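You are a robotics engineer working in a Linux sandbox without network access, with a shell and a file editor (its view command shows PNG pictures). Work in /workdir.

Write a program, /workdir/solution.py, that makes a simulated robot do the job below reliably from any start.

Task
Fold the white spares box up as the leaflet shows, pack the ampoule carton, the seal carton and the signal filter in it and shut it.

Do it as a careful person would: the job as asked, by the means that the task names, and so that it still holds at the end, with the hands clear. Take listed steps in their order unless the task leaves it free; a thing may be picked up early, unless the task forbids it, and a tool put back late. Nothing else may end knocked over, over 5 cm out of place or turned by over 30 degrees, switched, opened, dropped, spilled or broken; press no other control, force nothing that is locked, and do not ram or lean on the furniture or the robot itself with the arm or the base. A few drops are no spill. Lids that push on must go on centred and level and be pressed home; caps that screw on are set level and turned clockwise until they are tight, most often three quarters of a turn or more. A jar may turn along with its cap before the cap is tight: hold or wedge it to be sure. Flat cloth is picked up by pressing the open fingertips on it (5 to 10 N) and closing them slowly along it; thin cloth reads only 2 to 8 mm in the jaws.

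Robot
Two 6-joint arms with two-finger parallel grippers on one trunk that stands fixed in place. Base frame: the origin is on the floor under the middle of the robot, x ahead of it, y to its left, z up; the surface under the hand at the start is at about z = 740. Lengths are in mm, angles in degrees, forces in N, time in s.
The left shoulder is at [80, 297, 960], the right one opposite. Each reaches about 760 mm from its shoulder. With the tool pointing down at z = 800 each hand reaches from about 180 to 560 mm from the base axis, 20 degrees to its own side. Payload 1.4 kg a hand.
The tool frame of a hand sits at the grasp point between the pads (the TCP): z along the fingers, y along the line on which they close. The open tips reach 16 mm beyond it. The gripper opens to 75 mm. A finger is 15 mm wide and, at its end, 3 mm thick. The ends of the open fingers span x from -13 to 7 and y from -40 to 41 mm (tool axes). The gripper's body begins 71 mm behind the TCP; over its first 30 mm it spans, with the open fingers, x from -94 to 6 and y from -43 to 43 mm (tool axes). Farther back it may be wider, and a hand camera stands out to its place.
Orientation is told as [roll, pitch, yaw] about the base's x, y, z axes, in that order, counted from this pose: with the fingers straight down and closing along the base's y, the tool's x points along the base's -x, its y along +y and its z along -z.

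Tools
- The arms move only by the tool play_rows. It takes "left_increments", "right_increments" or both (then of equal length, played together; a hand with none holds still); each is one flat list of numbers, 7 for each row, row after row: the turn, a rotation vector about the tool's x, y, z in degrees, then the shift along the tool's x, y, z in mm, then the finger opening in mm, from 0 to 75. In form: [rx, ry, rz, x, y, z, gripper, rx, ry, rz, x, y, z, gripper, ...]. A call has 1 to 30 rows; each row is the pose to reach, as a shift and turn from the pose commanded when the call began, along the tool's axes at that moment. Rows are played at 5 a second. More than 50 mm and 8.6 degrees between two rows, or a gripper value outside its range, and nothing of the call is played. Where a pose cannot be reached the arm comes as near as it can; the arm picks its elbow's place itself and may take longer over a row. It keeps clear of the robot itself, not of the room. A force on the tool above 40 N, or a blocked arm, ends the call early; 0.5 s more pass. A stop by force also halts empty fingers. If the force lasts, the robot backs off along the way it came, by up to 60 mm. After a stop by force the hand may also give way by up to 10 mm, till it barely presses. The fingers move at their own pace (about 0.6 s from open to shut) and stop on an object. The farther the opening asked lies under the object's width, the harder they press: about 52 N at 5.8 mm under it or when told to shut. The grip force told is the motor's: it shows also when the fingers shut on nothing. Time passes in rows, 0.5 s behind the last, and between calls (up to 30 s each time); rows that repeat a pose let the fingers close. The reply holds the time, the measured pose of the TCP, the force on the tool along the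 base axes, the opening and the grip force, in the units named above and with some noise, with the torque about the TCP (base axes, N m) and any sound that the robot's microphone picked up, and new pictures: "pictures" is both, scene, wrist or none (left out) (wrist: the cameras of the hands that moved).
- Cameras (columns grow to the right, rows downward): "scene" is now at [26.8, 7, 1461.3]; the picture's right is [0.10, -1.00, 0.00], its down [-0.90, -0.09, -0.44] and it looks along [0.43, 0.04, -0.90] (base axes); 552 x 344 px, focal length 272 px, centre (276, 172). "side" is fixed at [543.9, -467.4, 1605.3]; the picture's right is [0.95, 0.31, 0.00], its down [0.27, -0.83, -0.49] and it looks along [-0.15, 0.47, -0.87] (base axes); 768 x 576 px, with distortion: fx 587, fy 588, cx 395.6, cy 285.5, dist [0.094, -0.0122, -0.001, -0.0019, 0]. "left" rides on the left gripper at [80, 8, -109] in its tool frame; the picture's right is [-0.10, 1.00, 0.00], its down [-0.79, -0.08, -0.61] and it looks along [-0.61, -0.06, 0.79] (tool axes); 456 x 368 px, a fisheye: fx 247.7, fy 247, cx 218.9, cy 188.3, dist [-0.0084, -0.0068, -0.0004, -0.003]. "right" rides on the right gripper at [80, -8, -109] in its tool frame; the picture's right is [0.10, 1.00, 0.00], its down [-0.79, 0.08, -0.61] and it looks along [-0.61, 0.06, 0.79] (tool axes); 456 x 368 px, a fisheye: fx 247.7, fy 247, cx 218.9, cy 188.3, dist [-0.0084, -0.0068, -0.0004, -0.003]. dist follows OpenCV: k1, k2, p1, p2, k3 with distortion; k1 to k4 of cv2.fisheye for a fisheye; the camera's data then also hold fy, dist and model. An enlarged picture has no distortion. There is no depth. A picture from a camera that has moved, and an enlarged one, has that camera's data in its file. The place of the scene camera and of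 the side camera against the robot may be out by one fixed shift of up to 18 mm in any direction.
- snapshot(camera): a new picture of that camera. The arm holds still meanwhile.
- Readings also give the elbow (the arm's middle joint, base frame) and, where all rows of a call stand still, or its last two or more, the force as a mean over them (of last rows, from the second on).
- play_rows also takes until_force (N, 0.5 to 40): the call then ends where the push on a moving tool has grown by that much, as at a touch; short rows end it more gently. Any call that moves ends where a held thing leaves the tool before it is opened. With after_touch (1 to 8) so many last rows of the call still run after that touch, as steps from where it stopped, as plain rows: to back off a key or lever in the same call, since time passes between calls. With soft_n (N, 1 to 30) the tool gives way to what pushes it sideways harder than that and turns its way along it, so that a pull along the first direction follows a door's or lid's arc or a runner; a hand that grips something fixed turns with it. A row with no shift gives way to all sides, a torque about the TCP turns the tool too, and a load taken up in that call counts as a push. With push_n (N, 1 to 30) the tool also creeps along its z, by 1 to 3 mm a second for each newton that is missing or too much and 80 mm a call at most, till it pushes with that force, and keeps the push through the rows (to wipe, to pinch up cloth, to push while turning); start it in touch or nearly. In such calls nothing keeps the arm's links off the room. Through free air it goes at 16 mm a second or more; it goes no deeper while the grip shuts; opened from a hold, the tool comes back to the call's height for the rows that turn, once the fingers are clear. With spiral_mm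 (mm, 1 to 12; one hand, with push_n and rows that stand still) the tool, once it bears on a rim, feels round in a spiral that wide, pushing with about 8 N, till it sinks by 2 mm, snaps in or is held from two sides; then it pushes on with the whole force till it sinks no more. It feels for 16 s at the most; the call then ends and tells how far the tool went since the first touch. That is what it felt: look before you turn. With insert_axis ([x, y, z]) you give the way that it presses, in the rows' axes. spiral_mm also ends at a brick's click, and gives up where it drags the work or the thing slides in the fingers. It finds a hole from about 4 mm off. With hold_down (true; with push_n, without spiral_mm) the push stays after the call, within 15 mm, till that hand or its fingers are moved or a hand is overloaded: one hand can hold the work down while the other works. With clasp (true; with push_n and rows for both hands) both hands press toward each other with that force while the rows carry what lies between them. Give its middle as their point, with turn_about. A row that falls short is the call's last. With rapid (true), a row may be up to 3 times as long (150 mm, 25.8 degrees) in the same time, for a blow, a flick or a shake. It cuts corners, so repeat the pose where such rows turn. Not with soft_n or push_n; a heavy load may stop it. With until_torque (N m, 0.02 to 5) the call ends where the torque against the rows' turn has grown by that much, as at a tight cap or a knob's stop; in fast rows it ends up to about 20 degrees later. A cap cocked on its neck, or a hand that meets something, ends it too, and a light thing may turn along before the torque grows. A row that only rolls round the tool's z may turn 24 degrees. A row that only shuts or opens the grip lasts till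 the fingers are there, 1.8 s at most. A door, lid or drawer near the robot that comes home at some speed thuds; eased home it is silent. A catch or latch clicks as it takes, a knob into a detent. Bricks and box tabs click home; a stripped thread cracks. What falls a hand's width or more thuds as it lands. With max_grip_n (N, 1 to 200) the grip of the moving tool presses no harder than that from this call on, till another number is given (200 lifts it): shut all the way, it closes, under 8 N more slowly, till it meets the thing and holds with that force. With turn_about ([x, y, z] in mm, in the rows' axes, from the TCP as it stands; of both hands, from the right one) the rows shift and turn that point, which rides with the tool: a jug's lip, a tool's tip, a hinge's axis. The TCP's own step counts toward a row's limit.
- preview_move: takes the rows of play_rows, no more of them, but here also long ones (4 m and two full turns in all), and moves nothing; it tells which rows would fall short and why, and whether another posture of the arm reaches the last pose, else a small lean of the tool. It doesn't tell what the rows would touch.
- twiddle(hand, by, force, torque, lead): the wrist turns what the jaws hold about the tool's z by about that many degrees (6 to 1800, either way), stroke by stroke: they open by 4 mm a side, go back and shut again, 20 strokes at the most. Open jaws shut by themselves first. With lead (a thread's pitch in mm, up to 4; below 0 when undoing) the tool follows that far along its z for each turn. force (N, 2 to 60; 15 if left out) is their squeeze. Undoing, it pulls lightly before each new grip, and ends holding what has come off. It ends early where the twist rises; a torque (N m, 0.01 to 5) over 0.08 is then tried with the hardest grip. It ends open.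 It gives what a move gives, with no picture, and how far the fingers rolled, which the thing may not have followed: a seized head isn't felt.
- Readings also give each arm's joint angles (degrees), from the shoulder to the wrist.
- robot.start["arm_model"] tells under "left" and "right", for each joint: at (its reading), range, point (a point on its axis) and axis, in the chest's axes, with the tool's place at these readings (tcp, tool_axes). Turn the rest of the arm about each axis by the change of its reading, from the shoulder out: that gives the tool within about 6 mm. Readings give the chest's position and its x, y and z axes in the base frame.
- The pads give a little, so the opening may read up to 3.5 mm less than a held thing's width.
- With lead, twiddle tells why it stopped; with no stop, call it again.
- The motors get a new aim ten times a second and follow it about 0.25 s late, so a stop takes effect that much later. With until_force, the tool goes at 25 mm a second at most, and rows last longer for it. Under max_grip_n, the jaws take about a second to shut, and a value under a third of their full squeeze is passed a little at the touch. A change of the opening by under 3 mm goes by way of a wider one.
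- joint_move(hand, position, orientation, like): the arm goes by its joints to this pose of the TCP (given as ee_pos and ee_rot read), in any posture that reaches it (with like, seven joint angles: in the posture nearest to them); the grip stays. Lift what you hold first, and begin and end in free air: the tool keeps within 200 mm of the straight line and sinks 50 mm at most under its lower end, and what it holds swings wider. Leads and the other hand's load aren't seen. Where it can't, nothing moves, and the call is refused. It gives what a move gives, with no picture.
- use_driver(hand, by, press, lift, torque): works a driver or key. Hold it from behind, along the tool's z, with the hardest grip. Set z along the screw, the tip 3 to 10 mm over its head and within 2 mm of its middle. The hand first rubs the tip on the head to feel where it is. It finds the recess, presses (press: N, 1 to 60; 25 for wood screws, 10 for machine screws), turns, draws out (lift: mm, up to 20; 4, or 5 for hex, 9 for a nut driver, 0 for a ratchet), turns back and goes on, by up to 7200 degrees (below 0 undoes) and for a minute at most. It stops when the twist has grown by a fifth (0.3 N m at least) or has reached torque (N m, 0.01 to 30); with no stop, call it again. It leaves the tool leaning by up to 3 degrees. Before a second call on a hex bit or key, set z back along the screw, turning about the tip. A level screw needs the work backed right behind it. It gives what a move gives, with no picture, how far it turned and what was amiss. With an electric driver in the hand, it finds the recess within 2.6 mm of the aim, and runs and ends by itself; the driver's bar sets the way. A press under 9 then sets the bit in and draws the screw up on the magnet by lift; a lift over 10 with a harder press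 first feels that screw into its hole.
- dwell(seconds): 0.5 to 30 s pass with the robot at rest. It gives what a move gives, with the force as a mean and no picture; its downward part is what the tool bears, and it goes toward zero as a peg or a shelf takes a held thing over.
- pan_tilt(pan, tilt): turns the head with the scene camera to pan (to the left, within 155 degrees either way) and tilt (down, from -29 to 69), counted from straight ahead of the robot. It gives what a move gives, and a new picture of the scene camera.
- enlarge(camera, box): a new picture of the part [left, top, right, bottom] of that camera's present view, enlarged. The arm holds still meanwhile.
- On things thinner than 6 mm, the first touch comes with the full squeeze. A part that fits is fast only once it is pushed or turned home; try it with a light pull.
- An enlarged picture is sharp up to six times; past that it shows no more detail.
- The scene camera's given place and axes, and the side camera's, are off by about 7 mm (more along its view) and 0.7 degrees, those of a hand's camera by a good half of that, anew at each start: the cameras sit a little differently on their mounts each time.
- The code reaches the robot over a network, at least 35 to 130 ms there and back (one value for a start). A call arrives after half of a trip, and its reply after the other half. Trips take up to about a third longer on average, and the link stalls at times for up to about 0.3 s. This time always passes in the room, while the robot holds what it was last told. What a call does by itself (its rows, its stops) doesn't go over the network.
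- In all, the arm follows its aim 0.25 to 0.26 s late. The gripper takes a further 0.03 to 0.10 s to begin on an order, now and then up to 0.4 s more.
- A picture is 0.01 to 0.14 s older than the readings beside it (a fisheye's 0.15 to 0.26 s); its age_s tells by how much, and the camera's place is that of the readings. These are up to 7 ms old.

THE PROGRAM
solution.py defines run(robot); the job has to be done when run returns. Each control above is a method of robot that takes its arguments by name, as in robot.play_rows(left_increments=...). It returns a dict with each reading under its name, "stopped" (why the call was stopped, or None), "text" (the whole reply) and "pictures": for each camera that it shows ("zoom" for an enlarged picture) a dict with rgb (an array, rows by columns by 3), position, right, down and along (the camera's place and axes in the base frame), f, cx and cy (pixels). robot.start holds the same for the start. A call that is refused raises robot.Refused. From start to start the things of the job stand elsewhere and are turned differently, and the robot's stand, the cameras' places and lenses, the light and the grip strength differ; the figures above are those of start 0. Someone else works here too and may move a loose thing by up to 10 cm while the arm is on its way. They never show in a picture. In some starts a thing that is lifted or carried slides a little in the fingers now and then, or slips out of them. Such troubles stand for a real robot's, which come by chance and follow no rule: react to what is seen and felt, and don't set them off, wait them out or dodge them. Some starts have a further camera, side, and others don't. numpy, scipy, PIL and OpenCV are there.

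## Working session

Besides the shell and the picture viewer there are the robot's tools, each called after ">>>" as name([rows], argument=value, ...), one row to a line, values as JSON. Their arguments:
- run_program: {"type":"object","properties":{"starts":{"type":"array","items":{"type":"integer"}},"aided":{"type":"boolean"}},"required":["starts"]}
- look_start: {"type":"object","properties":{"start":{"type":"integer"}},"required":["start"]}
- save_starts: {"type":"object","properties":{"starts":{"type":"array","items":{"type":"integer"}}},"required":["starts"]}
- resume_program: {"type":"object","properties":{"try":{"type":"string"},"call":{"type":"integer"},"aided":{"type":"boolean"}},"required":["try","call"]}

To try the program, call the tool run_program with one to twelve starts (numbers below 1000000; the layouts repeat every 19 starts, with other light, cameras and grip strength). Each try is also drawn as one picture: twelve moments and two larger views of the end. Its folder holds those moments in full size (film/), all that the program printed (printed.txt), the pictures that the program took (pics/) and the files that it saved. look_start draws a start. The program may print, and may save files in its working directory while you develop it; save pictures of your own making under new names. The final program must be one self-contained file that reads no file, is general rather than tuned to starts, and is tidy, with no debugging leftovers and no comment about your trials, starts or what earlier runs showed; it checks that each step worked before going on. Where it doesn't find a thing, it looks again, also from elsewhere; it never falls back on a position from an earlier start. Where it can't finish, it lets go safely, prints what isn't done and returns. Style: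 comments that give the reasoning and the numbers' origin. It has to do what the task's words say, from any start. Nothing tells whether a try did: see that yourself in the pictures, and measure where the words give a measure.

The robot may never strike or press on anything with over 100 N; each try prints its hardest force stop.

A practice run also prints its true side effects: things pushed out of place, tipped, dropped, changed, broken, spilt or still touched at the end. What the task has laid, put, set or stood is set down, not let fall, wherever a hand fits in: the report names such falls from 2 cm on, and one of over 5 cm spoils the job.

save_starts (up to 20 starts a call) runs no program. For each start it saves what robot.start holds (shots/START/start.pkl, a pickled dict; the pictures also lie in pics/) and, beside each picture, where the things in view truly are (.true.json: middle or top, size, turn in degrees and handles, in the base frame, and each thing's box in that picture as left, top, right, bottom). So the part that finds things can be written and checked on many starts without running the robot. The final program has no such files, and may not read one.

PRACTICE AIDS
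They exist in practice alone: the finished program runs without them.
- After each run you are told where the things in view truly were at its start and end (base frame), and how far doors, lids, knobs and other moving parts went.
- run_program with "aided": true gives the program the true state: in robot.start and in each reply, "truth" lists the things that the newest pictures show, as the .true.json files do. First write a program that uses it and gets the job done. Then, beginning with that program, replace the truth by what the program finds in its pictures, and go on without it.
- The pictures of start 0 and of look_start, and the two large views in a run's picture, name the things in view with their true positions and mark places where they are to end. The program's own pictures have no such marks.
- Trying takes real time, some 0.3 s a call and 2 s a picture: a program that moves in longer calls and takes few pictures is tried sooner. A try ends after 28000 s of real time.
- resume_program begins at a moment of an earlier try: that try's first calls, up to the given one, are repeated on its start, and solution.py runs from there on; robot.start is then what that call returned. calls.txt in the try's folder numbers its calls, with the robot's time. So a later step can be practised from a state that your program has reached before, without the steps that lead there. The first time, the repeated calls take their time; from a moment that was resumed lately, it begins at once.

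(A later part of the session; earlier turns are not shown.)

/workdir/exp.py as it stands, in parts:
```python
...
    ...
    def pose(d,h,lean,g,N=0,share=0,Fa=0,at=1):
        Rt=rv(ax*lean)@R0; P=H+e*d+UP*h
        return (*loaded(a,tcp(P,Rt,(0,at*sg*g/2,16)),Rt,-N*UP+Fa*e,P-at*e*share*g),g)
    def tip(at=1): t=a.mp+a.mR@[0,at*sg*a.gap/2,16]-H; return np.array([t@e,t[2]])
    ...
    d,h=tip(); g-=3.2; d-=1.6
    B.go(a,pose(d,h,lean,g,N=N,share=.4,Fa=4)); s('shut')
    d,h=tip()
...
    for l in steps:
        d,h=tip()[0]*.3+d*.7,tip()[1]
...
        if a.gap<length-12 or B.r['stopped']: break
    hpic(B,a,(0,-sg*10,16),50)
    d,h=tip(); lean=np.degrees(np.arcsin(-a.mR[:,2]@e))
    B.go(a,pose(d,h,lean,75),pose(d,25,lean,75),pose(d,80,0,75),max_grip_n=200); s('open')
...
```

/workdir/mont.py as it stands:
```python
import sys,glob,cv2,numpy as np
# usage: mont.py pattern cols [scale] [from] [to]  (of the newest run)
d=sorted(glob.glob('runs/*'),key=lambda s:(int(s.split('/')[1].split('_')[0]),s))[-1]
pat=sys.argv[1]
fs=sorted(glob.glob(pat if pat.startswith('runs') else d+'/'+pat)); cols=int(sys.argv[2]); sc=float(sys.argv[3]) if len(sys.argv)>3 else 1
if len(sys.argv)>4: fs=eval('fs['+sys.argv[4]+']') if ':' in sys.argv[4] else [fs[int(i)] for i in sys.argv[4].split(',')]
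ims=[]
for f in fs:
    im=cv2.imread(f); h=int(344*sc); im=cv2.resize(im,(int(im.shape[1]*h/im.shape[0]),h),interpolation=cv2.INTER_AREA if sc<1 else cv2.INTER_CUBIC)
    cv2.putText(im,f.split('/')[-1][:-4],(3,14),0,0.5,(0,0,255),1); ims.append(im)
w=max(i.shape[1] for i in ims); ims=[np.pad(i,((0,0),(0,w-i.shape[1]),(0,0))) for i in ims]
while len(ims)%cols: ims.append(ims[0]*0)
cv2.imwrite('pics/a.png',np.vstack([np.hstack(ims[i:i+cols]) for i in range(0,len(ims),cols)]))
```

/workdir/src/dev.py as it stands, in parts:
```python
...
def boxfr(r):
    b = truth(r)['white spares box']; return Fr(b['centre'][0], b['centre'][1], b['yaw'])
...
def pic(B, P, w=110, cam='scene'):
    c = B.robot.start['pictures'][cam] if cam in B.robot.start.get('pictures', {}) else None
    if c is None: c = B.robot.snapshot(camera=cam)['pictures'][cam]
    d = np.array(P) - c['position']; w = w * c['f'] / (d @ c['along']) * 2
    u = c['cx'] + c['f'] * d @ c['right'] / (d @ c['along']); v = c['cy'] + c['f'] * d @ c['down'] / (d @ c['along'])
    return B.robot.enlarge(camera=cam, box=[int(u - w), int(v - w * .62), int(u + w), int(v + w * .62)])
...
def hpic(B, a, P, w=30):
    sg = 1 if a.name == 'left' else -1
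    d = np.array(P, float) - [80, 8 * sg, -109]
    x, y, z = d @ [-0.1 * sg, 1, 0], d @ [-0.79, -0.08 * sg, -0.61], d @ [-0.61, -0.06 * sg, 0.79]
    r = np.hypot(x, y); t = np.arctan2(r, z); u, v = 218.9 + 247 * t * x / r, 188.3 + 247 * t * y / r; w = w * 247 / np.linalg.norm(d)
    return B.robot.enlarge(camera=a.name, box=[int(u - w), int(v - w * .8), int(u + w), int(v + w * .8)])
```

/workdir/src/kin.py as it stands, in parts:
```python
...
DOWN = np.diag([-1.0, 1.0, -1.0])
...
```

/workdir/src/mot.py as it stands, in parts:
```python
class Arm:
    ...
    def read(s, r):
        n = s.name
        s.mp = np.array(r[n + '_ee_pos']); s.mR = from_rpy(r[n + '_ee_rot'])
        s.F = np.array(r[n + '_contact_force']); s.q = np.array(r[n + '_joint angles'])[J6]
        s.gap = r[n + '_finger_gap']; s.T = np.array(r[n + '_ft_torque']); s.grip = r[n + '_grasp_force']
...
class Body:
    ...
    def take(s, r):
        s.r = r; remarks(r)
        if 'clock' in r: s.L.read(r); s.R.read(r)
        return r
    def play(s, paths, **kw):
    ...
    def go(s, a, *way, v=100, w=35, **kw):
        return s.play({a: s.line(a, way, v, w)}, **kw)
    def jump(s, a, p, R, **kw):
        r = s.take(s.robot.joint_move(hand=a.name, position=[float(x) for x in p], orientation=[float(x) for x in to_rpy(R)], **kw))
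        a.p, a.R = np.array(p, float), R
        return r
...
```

```bash
cd /workdir && ./lg2; python3 mont.py 'pics/*zoom.png' 5 .8
```

```text
 > taken
Ls reg 8.8 lean -10.0 [18.2 10.7] N 2 Fe -3 T -0.01 g 61.1 0.9 | 379 -60 741 y-2 t0
Ls down2 11.8 lean 2.0 [15.9 0. ] N 28 Fe -4 T -0.17 g 60.9 0.0 | 379 -60 741 y-2 t0
Ls shut 13.1 lean 1.7 [15.7 0.3] N 25 Fe -4 T 0.00 g 58.7 6.4 | 378 -59 741 y-2 t0
Ls tip 13.8 lean 2.1 [15.5 0.1] N 26 Fe -8 T -0.93 g 58.4 2.8 | 378 -59 741 y-2 t0
Ls roll 15.0 lean 8.3 [16.1 2.2] N 25 Fe -9 T -0.93 g 57.8 14.0 Ls=8 | 378 -59 741 y-2 t0
Ls roll 16.4 lean 14.5 [16.1 4.2] N 25 Fe -10 T -1.00 g 57.5 11.6 Ls=15 | 379 -59 741 y-2 t0
Ls roll 17.8 lean 20.4 [16.2 6.1] N 26 Fe -9 T -0.79 g 56.8 9.0 Ls=23 | 379 -59 741 y-2 t0
Ls roll 19.4 lean 28.8 [16.6 8.9] N 25 Fe -9 T -0.60 g 55.4 8.7 Ls=33 | 380 -59 741 y-2 t0
Ls roll 21.7 lean 37.0 [15.3 12.4] N 26 Fe -8 T -0.41 g 51.9 8.7 Ls=41 | 380 -59 741 y-2 t0
Ls open 25.1 lean 0.4 [15.4 78.5] N -1 Fe 4 T 0.09 g 75.0 0.1 Ls=16 | 379 -60 741 y-2 t0
iw reg 31.3 lean -10.3 [19.9 11.5] N 2 Fe -0 T 0.14 g 62.9 0.0 Ls=16 | 379 -49 742 y-1 t0
iw down0 32.6 lean -1.2 [18.3 1.6] N 27 Fe -2 T 0.12 g 62.6 0.0 Ls=16 | 379 -48 741 y-1 t0
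iw shut 34.0 lean -1.6 [18. 2.] N 27 Fe -1 T 0.41 g 60.8 5.0 Ls=16 | 379 -48 741 y-1 t0
iw tip 34.7 lean -1.2 [17.4 1.6] N 27 Fe -6 T -0.38 g 60.8 5.2 Ls=16 | 379 -48 741 y-1 t0
iw roll 36.0 lean 4.9 [17.9 2.1] N 27 Fe -9 T -0.81 g 59.9 14.1 Ls=16 wt=4 iw=4 | 379 -48 741 y-1 t0
iw roll 37.4 lean 10.9 [17.4 3.1] N 26 Fe -8 T -0.73 g 59.6 11.1 Ls=16 wt=7 iw=7 | 379 -48 741 y-1 t0
iw roll 39.0 lean 15.4 [16.4 3.9] N 23 Fe -8 T -0.37 g 36.1 0.0 Ls=16 wt=1 | 379 -48 741 y-1 t0
iw open 41.5 lean 0.3 [17.6 78. ] N -1 Fe 0 T 0.04 g 75.0 0.0 Ls=16 wt=1 | 379 -48 742 y-1 t0
Lw reg 50.2 lean -7.3 [6.4 8. ] N 2 Fe -3 T 0.08 g 53.1 0.0 Ls=16 wt=1 | 379 -48 742 y-1 t0
Lw down3 54.1 lean -5.0 [12.7 3.7] N 21 Fe 1 T -0.03 g 52.9 0.1 Ls=16 wt=1 | 380 -48 742 y-2 t0
Lw shut 54.9 lean -5.1 [13.5 3.8] N 25 Fe -6 T -0.47 g 51.8 11.1 Ls=16 wt=1 | 380 -48 742 y-2 t0
Lw tip 55.6 lean -3.3 [13.5 3.3] N 25 Fe -8 T -0.70 g 51.7 10.5 Ls=16 wt=1 Lw=2 | 380 -48 742 y-2 t0
Lw roll 56.6 lean 3.0 [15. 2.8] N 28 Fe -9 T -0.82 g 51.3 8.4 Ls=16 wt=1 Lw=11 | 380 -48 742 y-2 t0
Lw roll 57.8 lean 9.1 [15.9 1.9] N 25 Fe -10 T -0.59 g 50.9 13.9 Ls=16 wt=1 Lw=19 | 380 -48 742 y-2 t0
Lw roll 59.0 lean 14.9 [16.1 1.6] N 23 Fe -8 T -0.46 g 50.1 10.2 Ls=16 wt=1 Lw=27 | 380 -48 742 y-2 t0
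Lw roll 60.6 lean 23.5 [14.5 0.4] N 21 Fe -10 T -0.38 g 46.7 8.7 Ls=16 wt=1 Lw=37 | 380 -48 742 y-2 t0
Lw roll 62.3 lean 33.0 [4.3 0.1] N 21 Fe -9 T -0.08 g 35.5 16.8 Ls=16 wt=1 Lw=39 | 381 -49 742 y-2 t0
Lw open 65.8 lean 0.3 [ 4. 79.3] N 0 Fe 3 T 0.07 g 74.8 0.1 Ls=16 wt=1 Lw=16 | 381 -49 742 y-2 t0
fl reg 72.0 lean -10.4 [21.7 9.7] N 1 Fe -0 T 0.03 g 53.0 0.2 wt=1 Lw=16 | 380 -57 742 y-2 t0
fl down1 74.2 lean -0.7 [23.4 -2.5] N 24 Fe -2 T -0.10 g 52.7 0.1 wt=1 Lw=16 | 380 -57 742 y-2 t0
fl shut 75.5 lean -1.0 [24.1 -2.3] N 25 Fe -4 T -0.17 g 51.7 12.1 wt=1 Lw=16 | 380 -57 742 y-2 t0
fl tip 76.3 lean -0.3 [24.6 -2.8] N 25 Fe -6 T -0.68 g 51.7 11.8 wt=1 Lw=16 | 380 -57 742 y-2 t0
fl roll 77.5 lean 6.0 [26.6 -2.3] N 26 Fe -9 T -0.71 g 51.3 9.4 wt=1 Lw=16 fl=9 | 380 -57 742 y-2 t0
fl roll 79.4 lean 11.9 [27.4 -2.1] N 25 Fe -7 T -0.60 g 50.7 15.4 wt=1 Lw=16 fl=17 | 380 -57 742 y-2 t0
fl roll 80.8 lean 18.0 [28.3 -2.1] N 25 Fe -9 T -0.51 g 49.8 11.5 wt=1 Lw=16 fl=26 | 380 -57 742 y-2 t0
fl roll 82.6 lean 26.3 [28.7 -2.4] N 25 Fe -7 T -0.35 g 48.0 9.0 wt=1 Lw=16 fl=37 | 380 -57 742 y-2 t0
fl roll 84.3 lean 35.0 [25.6 -2.2] N 23 Fe -9 T -0.13 g 43.0 8.7 wt=1 Lw=16 fl=45 | 380 -57 742 y-2 t0
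fl open 87.8 lean 0.4 [25.5 76.7] N -1 Fe 1 T 0.07 g 75.0 0.2 wt=1 Lw=16 fl=18 | 379 -57 742 y-2 t0
```

```bash
cd /workdir
cp exp.py exp_pinch.py
python3 - <<'E'
s=open('/workdir/exp.py').read()
i=s.index("    hpic(B,a,(0,-sg*10,16),50)")
s=s[:i]+'''    def back(l0):
        d,h=tip()
        for l in np.arange(l0-8,9,-8): B.go(a,(*pose(d,h-(l0-l)*.35,lean+l,a.gap,N=N,Fa=Fa)[:2],20),w=12,max_grip_n=G); s('back')
    back(steps[-1])
    d,h=tip(); l=np.degrees(np.arcsin(-a.mR[:,2]@e))
    B.go(a,pose(d,h,l,75),pose(d,10,l,75),max_grip_n=200); s('open')
    d=20; g=length+d+6
    B.go(a,pose(d,10,lean+3,g),pose(d,0,lean+3,g),pose(d,0,lean+3,g,N=20),v=60); s('down')
    d,h=tip()
    B.go(a,pose(d,h,lean+3,g-8,N=22,Fa=4)); s('shut')
    for l in (8,16,24,32,40):
        d,h=tip()[0]*.3+d*.7,tip()[1]
        B.go(a,(*pose(d,h,lean+l,a.gap,N=24,Fa=6)[:2],max(22,a.gap-25)),w=10,max_grip_n=14); s('roll')
    d,h=tip()
    for g in (36,28,22,16):
        if g<a.gap-3: B.go(a,pose(d,h,lean+40,g,N=20,Fa=3),max_grip_n=14); s('close')
    hpic(B,a,(0,-sg*10,16),60)
    B.take(B.robot.dwell(seconds=3)); s('dwell')
    g=a.gap
    while g<70:
        g+=5; B.go(a,pose(d,h,lean+40,g,N=20),max_grip_n=200); s('open')
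    B.go(a,pose(d,25,lean+40,75),pose(d,70,lean+20,75),pose(d,80,0,75)); s('away')
    for i in range(3): B.take(B.robot.dwell(seconds=10)); s('dwell')
def run(robot):
    B=Body(robot); L,R=B.L,B.R
    B.jump(L,[330,400,900],DOWN); B.jump(R,[330,-300,900],DOWN)
    B.take(robot.snapshot(camera='scene'))
    pinch(B,R,'Ls',-101.5,0,(1,0),48,(0,-1))
'''
s=s.replace("    hpic(B,a,(0,-sg*10,16),60)\n","    hpic(B,a,(0,-sg*10,16),60); B.take(pic(B,H,70,'side'))\n")
open('/workdir/exp.py','w').write(s)
E
./mk
```

```text
(no output)
```

>>> run_program(starts=[16], aided=true)

```text
start 16: the program ran to its end; ended at 85 s after 44 calls; force stops 0; side effects: none; picture: runs/025_start16/film.png
truly, at the start (base frame, mm): white spares box middle [379.0, -60.0, 741.0], turned -2.0 degrees; ampoule carton middle [331.0, -437.0, 750.0], turned -107.0 degrees; white spares box inside top [379.0, -58.0, 743.0], turned -2.0 degrees; seal carton middle [614.0, -366.0, 750.0], turned -179.0 degrees; signal filter middle [469.0, 313.0, 750.0], turned 12.0 degrees; white spares box inner wall middle [374.0, -219.0, 741.0], turned to -0.0 degrees (shut 90.0, open 0.0); white spares box wall top middle [374.0, -193.0, 741.0], turned to -0.0 degrees (shut 90.0, open 0.0); white spares box lid flap middle [389.0, 243.0, 741.0], turned to 0.0 degrees (shut 90.0, open 0.0); white spares box left front ear middle [250.0, -163.0, 741.0], turned to -0.0 degrees (shut 90.0, open 0.0); white spares box front wall middle [375.0, -165.0, 741.0], turned to -0.0 degrees (shut 90.0, open 0.0); white spares box left side middle [253.0, -55.0, 741.0], turned to 0.0 degrees (shut 90.0, open 0.0); white spares box right front ear middle [501.0, -171.0, 741.0], turned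 to -0.0 degrees (shut 90.0, open 0.0); white spares box lid middle [386.0, 147.0, 741.0], turned to 0.0 degrees (shut 90.0, open 0.0); white spares box left lid wing middle [271.0, 154.0, 741.0], turned to 0.0 degrees (shut 90.0, open 0.0); white spares box right side middle [505.0, -64.0, 741.0], turned to 0.0 degrees (shut 90.0, open 0.0); white spares box right lid wing middle [502.0, 146.0, 741.0], turned to 0.0 degrees (shut 90.0, open 0.0)
truly, at the end (base frame, mm): white spares box middle [389.0, -59.0, 741.0], turned -1.0 degrees; ampoule carton middle [331.0, -437.0, 750.0], turned -107.0 degrees; white spares box inside top [389.0, -57.0, 743.0], turned -1.0 degrees; seal carton middle [614.0, -366.0, 750.0], turned -179.0 degrees; signal filter middle [469.0, 313.0, 750.0], turned 12.0 degrees; white spares box left side middle [266.0, -57.0, 752.0], turned to 26.1 degrees (shut 90.0, open 0.0); white spares box left back ear middle [268.0, 48.0, 752.0], turned to 0.1 degrees (shut 90.0, open 0.0); white spares box left front ear middle [265.0, -165.0, 752.0], turned to -0.0 degrees (shut 90.0, open 0.0); white spares box back wall middle [391.0, 47.0, 742.0], turned to 0.2 degrees (shut 90.0, open 0.0); white spares box left lid wing middle [276.0, 152.0, 742.0], turned to 0.0 degrees (shut 90.0, open 0.0); white spares box front wall middle [388.0, -165.0, 742.0], turned to 0.3 degrees (shut 90.0, open 0.0); white spares box wall top middle [387.0, -192.0, 742.0], turned to -0.0 degrees (shut 90.0, open 0.0); white spares box lid flap middle [393.0, 244.0, 742.0], turned to 0.0 degrees (shut 90.0, open 0.0); white spares box inner wall middle [387.0, -219.0, 742.0], turned to -0.0 degrees (shut 90.0, open 0.0); white spares box lid middle [392.0, 148.0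, 742.0], turned to -0.2 degrees (shut 90.0, open 0.0); white spares box right side middle [515.0, -60.0, 742.0], turned to 0.2 degrees (shut 90.0, open 0.0)
truly, parts that move: white spares box inner wall turns from 90 (shut) to 0 (open) degrees: -0 at the start, -0 to -0 on the way, -0 at the end; white spares box wall top turns from 90 (shut) to 0 (open) degrees: -0 at the start, -0 to -0 on the way, -0 at the end; white spares box lid flap turns from 90 (shut) to 0 (open) degrees: 0 at the start, 0 to 0 on the way, 0 at the end; white spares box left front ear turns from 90 (shut) to 0 (open) degrees: -0 at the start, -0 to -0 on the way, -0 at the end; white spares box front wall turns from 90 (shut) to 0 (open) degrees: -0 at the start, -0 to 0.4 on the way, 0.3 at the end; white spares box left side turns from 90 (shut) to 0 (open) degrees: 0 at the start, 0 to 50.9 on the way, 26.1 at the end; white spares box right front ear turns from 90 (shut) to 0 (open) degrees: -0 at the start, -0 to -0 on the way, -0 at the end; white spares box lid turns from 90 (shut) to 0 (open) degrees: 0 at the start, -0.2 to 0 on the way, -0.2 at the end
```

```bash
cd /workdir && ./lg2 | cut -d'|' -f1; python3 mont.py 'pics/*zoom.png' 5 .8
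```

```text
 > taken
Ls reg 8.8 lean -10.0 [17.3 10.9] N 2 Fe -2 T 0.03 g 61.0 0.5 
Ls down2 11.8 lean 2.0 [15. -0.1] N 28 Fe -4 T -0.30 g 60.9 0.1 
Ls shut 12.6 lean 1.7 [15.1 0.2] N 24 Fe -4 T -0.15 g 58.7 4.7 
Ls tip 13.3 lean 2.3 [14.5 0.2] N 25 Fe -8 T -0.81 g 57.5 0.0 
Ls roll 14.5 lean 8.6 [15.2 2.4] N 24 Fe -10 T -0.90 g 57.0 12.9 Ls=8 
Ls roll 15.9 lean 14.5 [15.7 4. ] N 27 Fe -10 T -0.97 g 56.3 11.0 Ls=15 
Ls roll 17.8 lean 21.0 [15.5 6.2] N 25 Fe -8 T -0.70 g 55.2 13.3 Ls=23 
Ls roll 20.0 lean 29.1 [15.1 9.5] N 24 Fe -9 T -0.46 g 53.3 10.6 Ls=32 
Ls roll 22.3 lean 37.3 [13.8 12.3] N 22 Fe -8 T -0.29 g 49.6 8.5 Ls=40 
Ls back 23.6 lean 30.8 [10.5 9.9] N 23 Fe -5 T -0.31 g 48.2 10.1 Ls=31 
Ls back 24.8 lean 23.0 [10. 7.1] N 25 Fe -6 T -0.45 g 48.8 11.8 Ls=23 
Ls back 25.8 lean 15.2 [9.9 4.4] N 25 Fe -5 T -0.44 g 48.8 13.8 Ls=14 
Ls open 27.4 lean 15.9 [8.1 6.4] N -0 Fe 2 T 0.04 g 74.7 0.0 Ls=14 
Ls down 29.4 lean 5.2 [20.7 0.6] N 22 Fe -3 T -1.12 g 74.9 0.1 Ls=14 
Ls shut 30.4 lean 3.9 [21. 0.3] N 21 Fe -7 T -0.88 g 64.9 0.1 Ls=14 
Ls roll 31.3 lean 7.7 [21.5 2. ] N 22 Fe -8 T -0.71 g 55.8 16.7 Ls=16 
Ls roll 32.5 lean 16.8 [21.4 4.9] N 24 Fe -8 T -0.76 g 54.8 11.5 Ls=27 
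Ls roll 34.2 lean 24.6 [20.7 8. ] N 23 Fe -9 T -0.51 g 53.2 9.8 Ls=36 
Ls roll 35.9 lean 33.2 [18.6 11.2] N 22 Fe -7 T -0.35 g 49.5 8.8 Ls=45 
Ls roll 37.2 lean 41.5 [15.7 14.8] N 20 Fe -9 T -0.20 g 43.9 12.2 Ls=49 
Ls close 38.2 lean 41.8 [15.2 15.4] N 19 Fe -4 T -0.28 g 44.1 11.9 Ls=49 
Ls close 39.0 lean 42.3 [15.6 14.9] N 20 Fe -7 T -0.40 g 44.1 12.6 Ls=50 
Ls close 39.8 lean 42.6 [15.9 15. ] N 22 Fe -3 T -0.43 g 44.1 12.2 Ls=50 
Ls close 40.6 lean 43.1 [16.2 15.2] N 22 Fe -12 T -0.40 g 44.1 12.1 Ls=50 
Ls dwell 44.3 lean 43.1 [16.3 15.3] N 21 Fe -6 T -0.36 g 44.1 11.2 Ls=50 
Ls open 45.3 lean 42.2 [13.9 15.4] N 19 Fe 4 T -0.24 g 47.7 0.1 Ls=26 
Ls open 46.1 lean 42.1 [14.2 15. ] N 21 Fe 1 T -0.36 g 52.7 0.2 Ls=26 
Ls open 46.9 lean 42.1 [13.9 15.1] N 19 Fe 1 T -0.32 g 57.7 0.1 Ls=26 
Ls open 48.2 lean 42.3 [13.8 14.9] N 19 Fe -1 T -0.41 g 62.7 0.0 Ls=26 
Ls open 49.5 lean 42.3 [13.5 14.6] N 19 Fe -1 T -0.42 g 67.6 0.1 Ls=26 
Ls open 50.3 lean 42.3 [13.3 14.5] N 19 Fe 2 T -0.46 g 72.7 0.0 Ls=26 
Ls away 53.1 lean 0.5 [15.4 78.6] N 0 Fe 2 T 0.07 g 73.5 0.0 Ls=26 
Ls dwell 63.6 lean 0.6 [15.1 78.3] N -0 Fe -0 T 0.03 g 73.5 0.0 Ls=26 
Ls dwell 74.2 lean 0.6 [15. 78.4] N 0 Fe -0 T 0.02 g 73.5 0.1 Ls=26 
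Ls dwell 84.8 lean 0.6 [14.9 78.4] N -0 Fe 0 T 0.04 g 73.5 0.0 Ls=26 
```

```bash
cd /workdir
python3 - <<'E'
s=open('/workdir/exp.py').read()
i=s.index("    def back(l0)")
j=s.index("def run(robot)")
s=s[:i]+'''    d,h=tip(); l=np.degrees(np.arcsin(-a.mR[:,2]@e))
    B.go(a,pose(d,h,l,75),pose(d,h+8,l,75),max_grip_n=200); s('open')
    F=boxfr(B.r); H=F(hu,hv,0)
    d=24; g=75
    B.go(a,pose(d,14,lean+3,g),pose(d,0,lean+3,g),pose(d,0,lean+3,g,N=20),v=60); s('down')
    d,h=tip()
    for l in (4,12,20,28,35):
        d,h=tip()[0]*.3+d*.7,tip()[1]
        B.go(a,(*pose(d,h,lean+l,a.gap,N=26,Fa=5)[:2],26),w=8,max_grip_n=11); s('roll')
    d,h=tip()
    for g in (40,32,26,21):
        if g<a.gap-3: B.go(a,(*pose(d,h,lean+35,max(g,a.gap-8),N=24,Fa=3)[:2],g),max_grip_n=15); s('close')
    hpic(B,a,(0,-sg*10,16),60); B.take(pic(B,H,70,'side'))
    B.take(B.robot.dwell(seconds=1)); s('dwell')
    g=a.gap
    while g<70:
        g=min(75,g+10); B.go(a,pose(d,h,lean+35,g,N=20),max_grip_n=200); s('open')
    B.go(a,pose(d,15,lean+25,75),pose(d,70,lean+10,75),pose(d,80,0,75)); s('away')
    for i in range(2): B.take(B.robot.dwell(seconds=10)); s('dwell')
'''+s[j:]
open('/workdir/exp.py','w').write(s)
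E
./mk
```

```text
(no output)
```

>>> run_program(starts=[16], aided=true)

```text
start 16: the program ran to its end; ended at 72 s after 39 calls; force stops 1, the hardest at 40 N; side effects: none; picture: runs/026_start16/film.png
truly, at the start (base frame, mm): white spares box middle [379.0, -60.0, 741.0], turned -2.0 degrees; ampoule carton middle [331.0, -437.0, 750.0], turned -107.0 degrees; white spares box inside top [379.0, -58.0, 743.0], turned -2.0 degrees; seal carton middle [614.0, -366.0, 750.0], turned -179.0 degrees; signal filter middle [469.0, 313.0, 750.0], turned 12.0 degrees; white spares box inner wall middle [374.0, -219.0, 741.0], turned to -0.0 degrees (shut 90.0, open 0.0); white spares box wall top middle [374.0, -193.0, 741.0], turned to -0.0 degrees (shut 90.0, open 0.0); white spares box lid flap middle [389.0, 243.0, 741.0], turned to 0.0 degrees (shut 90.0, open 0.0); white spares box left front ear middle [250.0, -163.0, 741.0], turned to -0.0 degrees (shut 90.0, open 0.0); white spares box front wall middle [375.0, -165.0, 741.0], turned to -0.0 degrees (shut 90.0, open 0.0); white spares box left side middle [253.0, -55.0, 741.0], turned to 0.0 degrees (shut 90.0, open 0.0); white spares box right front ear middle [501.0, -171.0, 741.0], turned to -0.0 degrees (shut 90.0, open 0.0); white spares box lid middle [386.0, 147.0, 741.0], turned to 0.0 degrees (shut 90.0, open 0.0); white spares box left lid wing middle [271.0, 154.0, 741.0], turned to 0.0 degrees (shut 90.0, open 0.0); white spares box right side middle [505.0, -64.0, 741.0], turned to 0.0 degrees (shut 90.0, open 0.0); white spares box right lid wing middle [502.0, 146.0, 741.0], turned to 0.0 degrees (shut 90.0, open 0.0)
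truly, at the end (base frame, mm): white spares box middle [384.0, -60.0, 741.0], turned -1.0 degrees; ampoule carton middle [331.0, -437.0, 750.0], turned -107.0 degrees; white spares box inside top [384.0, -58.0, 743.0], turned -1.0 degrees; seal carton middle [614.0, -366.0, 750.0], turned -179.0 degrees; signal filter middle [469.0, 313.0, 750.0], turned 12.0 degrees; white spares box left side middle [261.0, -58.0, 753.0], turned to 29.3 degrees (shut 90.0, open 0.0); white spares box left back ear middle [263.0, 47.0, 753.0], turned to 0.1 degrees (shut 90.0, open 0.0); white spares box left front ear middle [259.0, -165.0, 753.0], turned to -0.0 degrees (shut 90.0, open 0.0); white spares box back wall middle [385.0, 46.0, 742.0], turned to 0.0 degrees (shut 90.0, open 0.0); white spares box front wall middle [382.0, -166.0, 742.0], turned to 0.3 degrees (shut 90.0, open 0.0); white spares box left lid wing middle [272.0, 151.0, 742.0], turned to 0.0 degrees (shut 90.0, open 0.0); white spares box wall top middle [381.0, -193.0, 742.0], turned to 0.0 degrees (shut 90.0, open 0.0); white spares box inner wall middle [381.0, -220.0, 742.0], turned to 0.0 degrees (shut 90.0, open 0.0); white spares box lid flap middle [389.0, 242.0, 741.0], turned to -0.0 degrees (shut 90.0, open 0.0); white spares box lid middle [387.0, 146.0, 742.0], turned to -0.0 degrees (shut 90.0, open 0.0); white spares box right side middle [509.0, -62.0, 742.0], turned to 0.1 degrees (shut 90.0, open 0.0)
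truly, parts that move: white spares box inner wall turns from 90 (shut) to 0 (open) degrees: -0 at the start, -0 to -0 on the way, 0 at the end; white spares box wall top turns from 90 (shut) to 0 (open) degrees: -0 at the start, -0 to -0 on the way, 0 at the end; white spares box lid flap turns from 90 (shut) to 0 (open) degrees: 0 at the start, 0 to 0 on the way, -0 at the end; white spares box left front ear turns from 90 (shut) to 0 (open) degrees: -0 at the start, -0 to -0 on the way, -0 at the end; white spares box front wall turns from 90 (shut) to 0 (open) degrees: -0 at the start, -0 to 0.4 on the way, 0.3 at the end; white spares box left side turns from 90 (shut) to 0 (open) degrees: 0 at the start, 0 to 61.7 on the way, 29.3 at the end; white spares box right front ear turns from 90 (shut) to 0 (open) degrees: -0 at the start, -0 to -0 on the way, -0 at the end; white spares box lid turns from 90 (shut) to 0 (open) degrees: 0 at the start, -0.2 to 0 on the way, -0 at the end
```

```bash
cd /workdir && ./lg2 | tail -n +6; python3 mont.py 'pics/*zoom.png' 5 1
```

```text
Ls roll 14.5 lean 8.6 [15.2 2.4] N 24 Fe -10 T -0.90 g 57.0 12.9 Ls=8 | 379 -60 741 y-2 t0
Ls roll 15.9 lean 14.5 [15.7 4. ] N 27 Fe -10 T -0.97 g 56.3 11.0 Ls=15 | 379 -59 741 y-2 t0
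Ls roll 17.8 lean 20.4 [16.3 6.2] N 25 Fe -9 T -0.70 g 55.3 13.9 Ls=22 | 381 -59 741 y-1 t0
Ls roll 19.4 lean 28.9 [16.8 9.3] N 24 Fe -10 T -0.60 g 54.6 8.8 Ls=32 | 381 -59 741 y-1 t0
Ls roll 21.7 lean 36.9 [15.7 12.1] N 24 Fe -8 T -0.40 g 51.2 8.4 Ls=40 | 381 -59 741 y-1 t0
Ls open 23.7 lean 37.9 [11.7 17.9] N -2 Fe 2 T 0.05 g 74.9 0.1 Ls=15 | 381 -60 741 y-1 t0
Ls down 26.5 lean 5.0 [22.6 0.5] N 20 Fe -0 T -0.86 g 74.8 0.1 Ls=15 | 381 -60 741 y-1 t0
Ls roll 28.3 lean 4.3 [22.3 0.3] N 25 Fe -6 T -0.84 g 64.9 11.9 Ls=16 | 380 -60 741 y-1 t0
Ls roll 30.0 lean 12.8 [22.6 3.4] N 26 Fe -7 T -0.92 g 63.6 9.9 Ls=28 | 380 -60 741 y-1 t0
Ls roll 31.7 lean 20.7 [22.7 6.2] N 26 Fe -7 T -0.88 g 61.6 6.9 Ls=40 | 380 -60 741 y-1 t0
Ls roll 32.9 lean 28.6 [23.1 9.2] N 26 Fe -9 T -0.62 g 59.3 8.4 Ls=51 | 380 -60 741 y-1 t0
Ls roll 34.6 lean 35.6 [24. 11.7] N 25 Fe -5 T -0.40 g 56.9 6.6 Ls=61 | 380 -60 741 y-1 t0
 > stopped in row 1 (right hand): the force on the tool passed its limit at 40 N (the readings are from after the stop); the commanded pose is now the measured one
Ls close 35.8 lean 40.2 [10.4 20.8] N 1 Fe -3 T 0.09 g 60.1 0.1 Ls=29 | 382 -60 741 y-1 t0
Ls close 37.6 lean 35.8 [20.4 12.5] N 23 Fe -5 T -0.31 g 32.9 0.0 Ls=29 | 383 -59 741 y-1 t0
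Ls close 38.8 lean 36.9 [20.9 13.6] N 23 Fe -2 T -0.15 g 24.4 0.1 Ls=29 | 383 -59 741 y-1 t0
Ls close 39.6 lean 37.1 [21.4 13.5] N 25 Fe -8 T -0.14 g 19.9 0.1 Ls=29 | 383 -59 741 y-1 t0
Ls dwell 41.4 lean 37.1 [21.5 13.5] N 24 Fe -6 T -0.09 g 19.9 0.2 Ls=29 | 383 -60 741 y-1 t0
Ls open 42.4 lean 37.8 [20.5 14.2] N 21 Fe 1 T -0.13 g 28.6 0.1 Ls=29 | 383 -60 741 y-1 t0
Ls open 43.7 lean 38.0 [20.4 13.3] N 21 Fe -1 T -0.23 g 38.9 0.0 Ls=29 | 383 -60 741 y-1 t0
Ls open 45.0 lean 38.4 [20.3 13.1] N 21 Fe -3 T -0.27 g 48.6 0.0 Ls=29 | 383 -60 741 y-1 t0
Ls open 46.3 lean 38.6 [19.6 13.2] N 21 Fe -4 T -0.35 g 59.1 0.2 Ls=29 | 383 -60 741 y-1 t0
Ls open 47.1 lean 38.2 [19.5 12.7] N 22 Fe -2 T -0.49 g 68.8 0.1 Ls=29 | 383 -60 741 y-1 t0
Ls open 48.4 lean 38.3 [19.6 12.4] N 22 Fe -3 T -0.48 g 73.7 0.2 Ls=29 | 383 -60 741 y-1 t0
Ls away 50.8 lean -2.9 [34.3 69.2] N 0 Fe 2 T 0.09 g 74.9 0.1 Ls=29 | 384 -60 741 y-1 t0
Ls dwell 61.4 lean -2.9 [34.1 69.1] N 0 Fe 1 T 0.02 g 74.9 0.0 Ls=29 | 384 -60 741 y-1 t0
Ls dwell 71.9 lean -2.9 [34. 69.2] N -0 Fe 1 T 0.02 g 74.9 0.0 Ls=29 | 384 -60 741 y-1 t0
```

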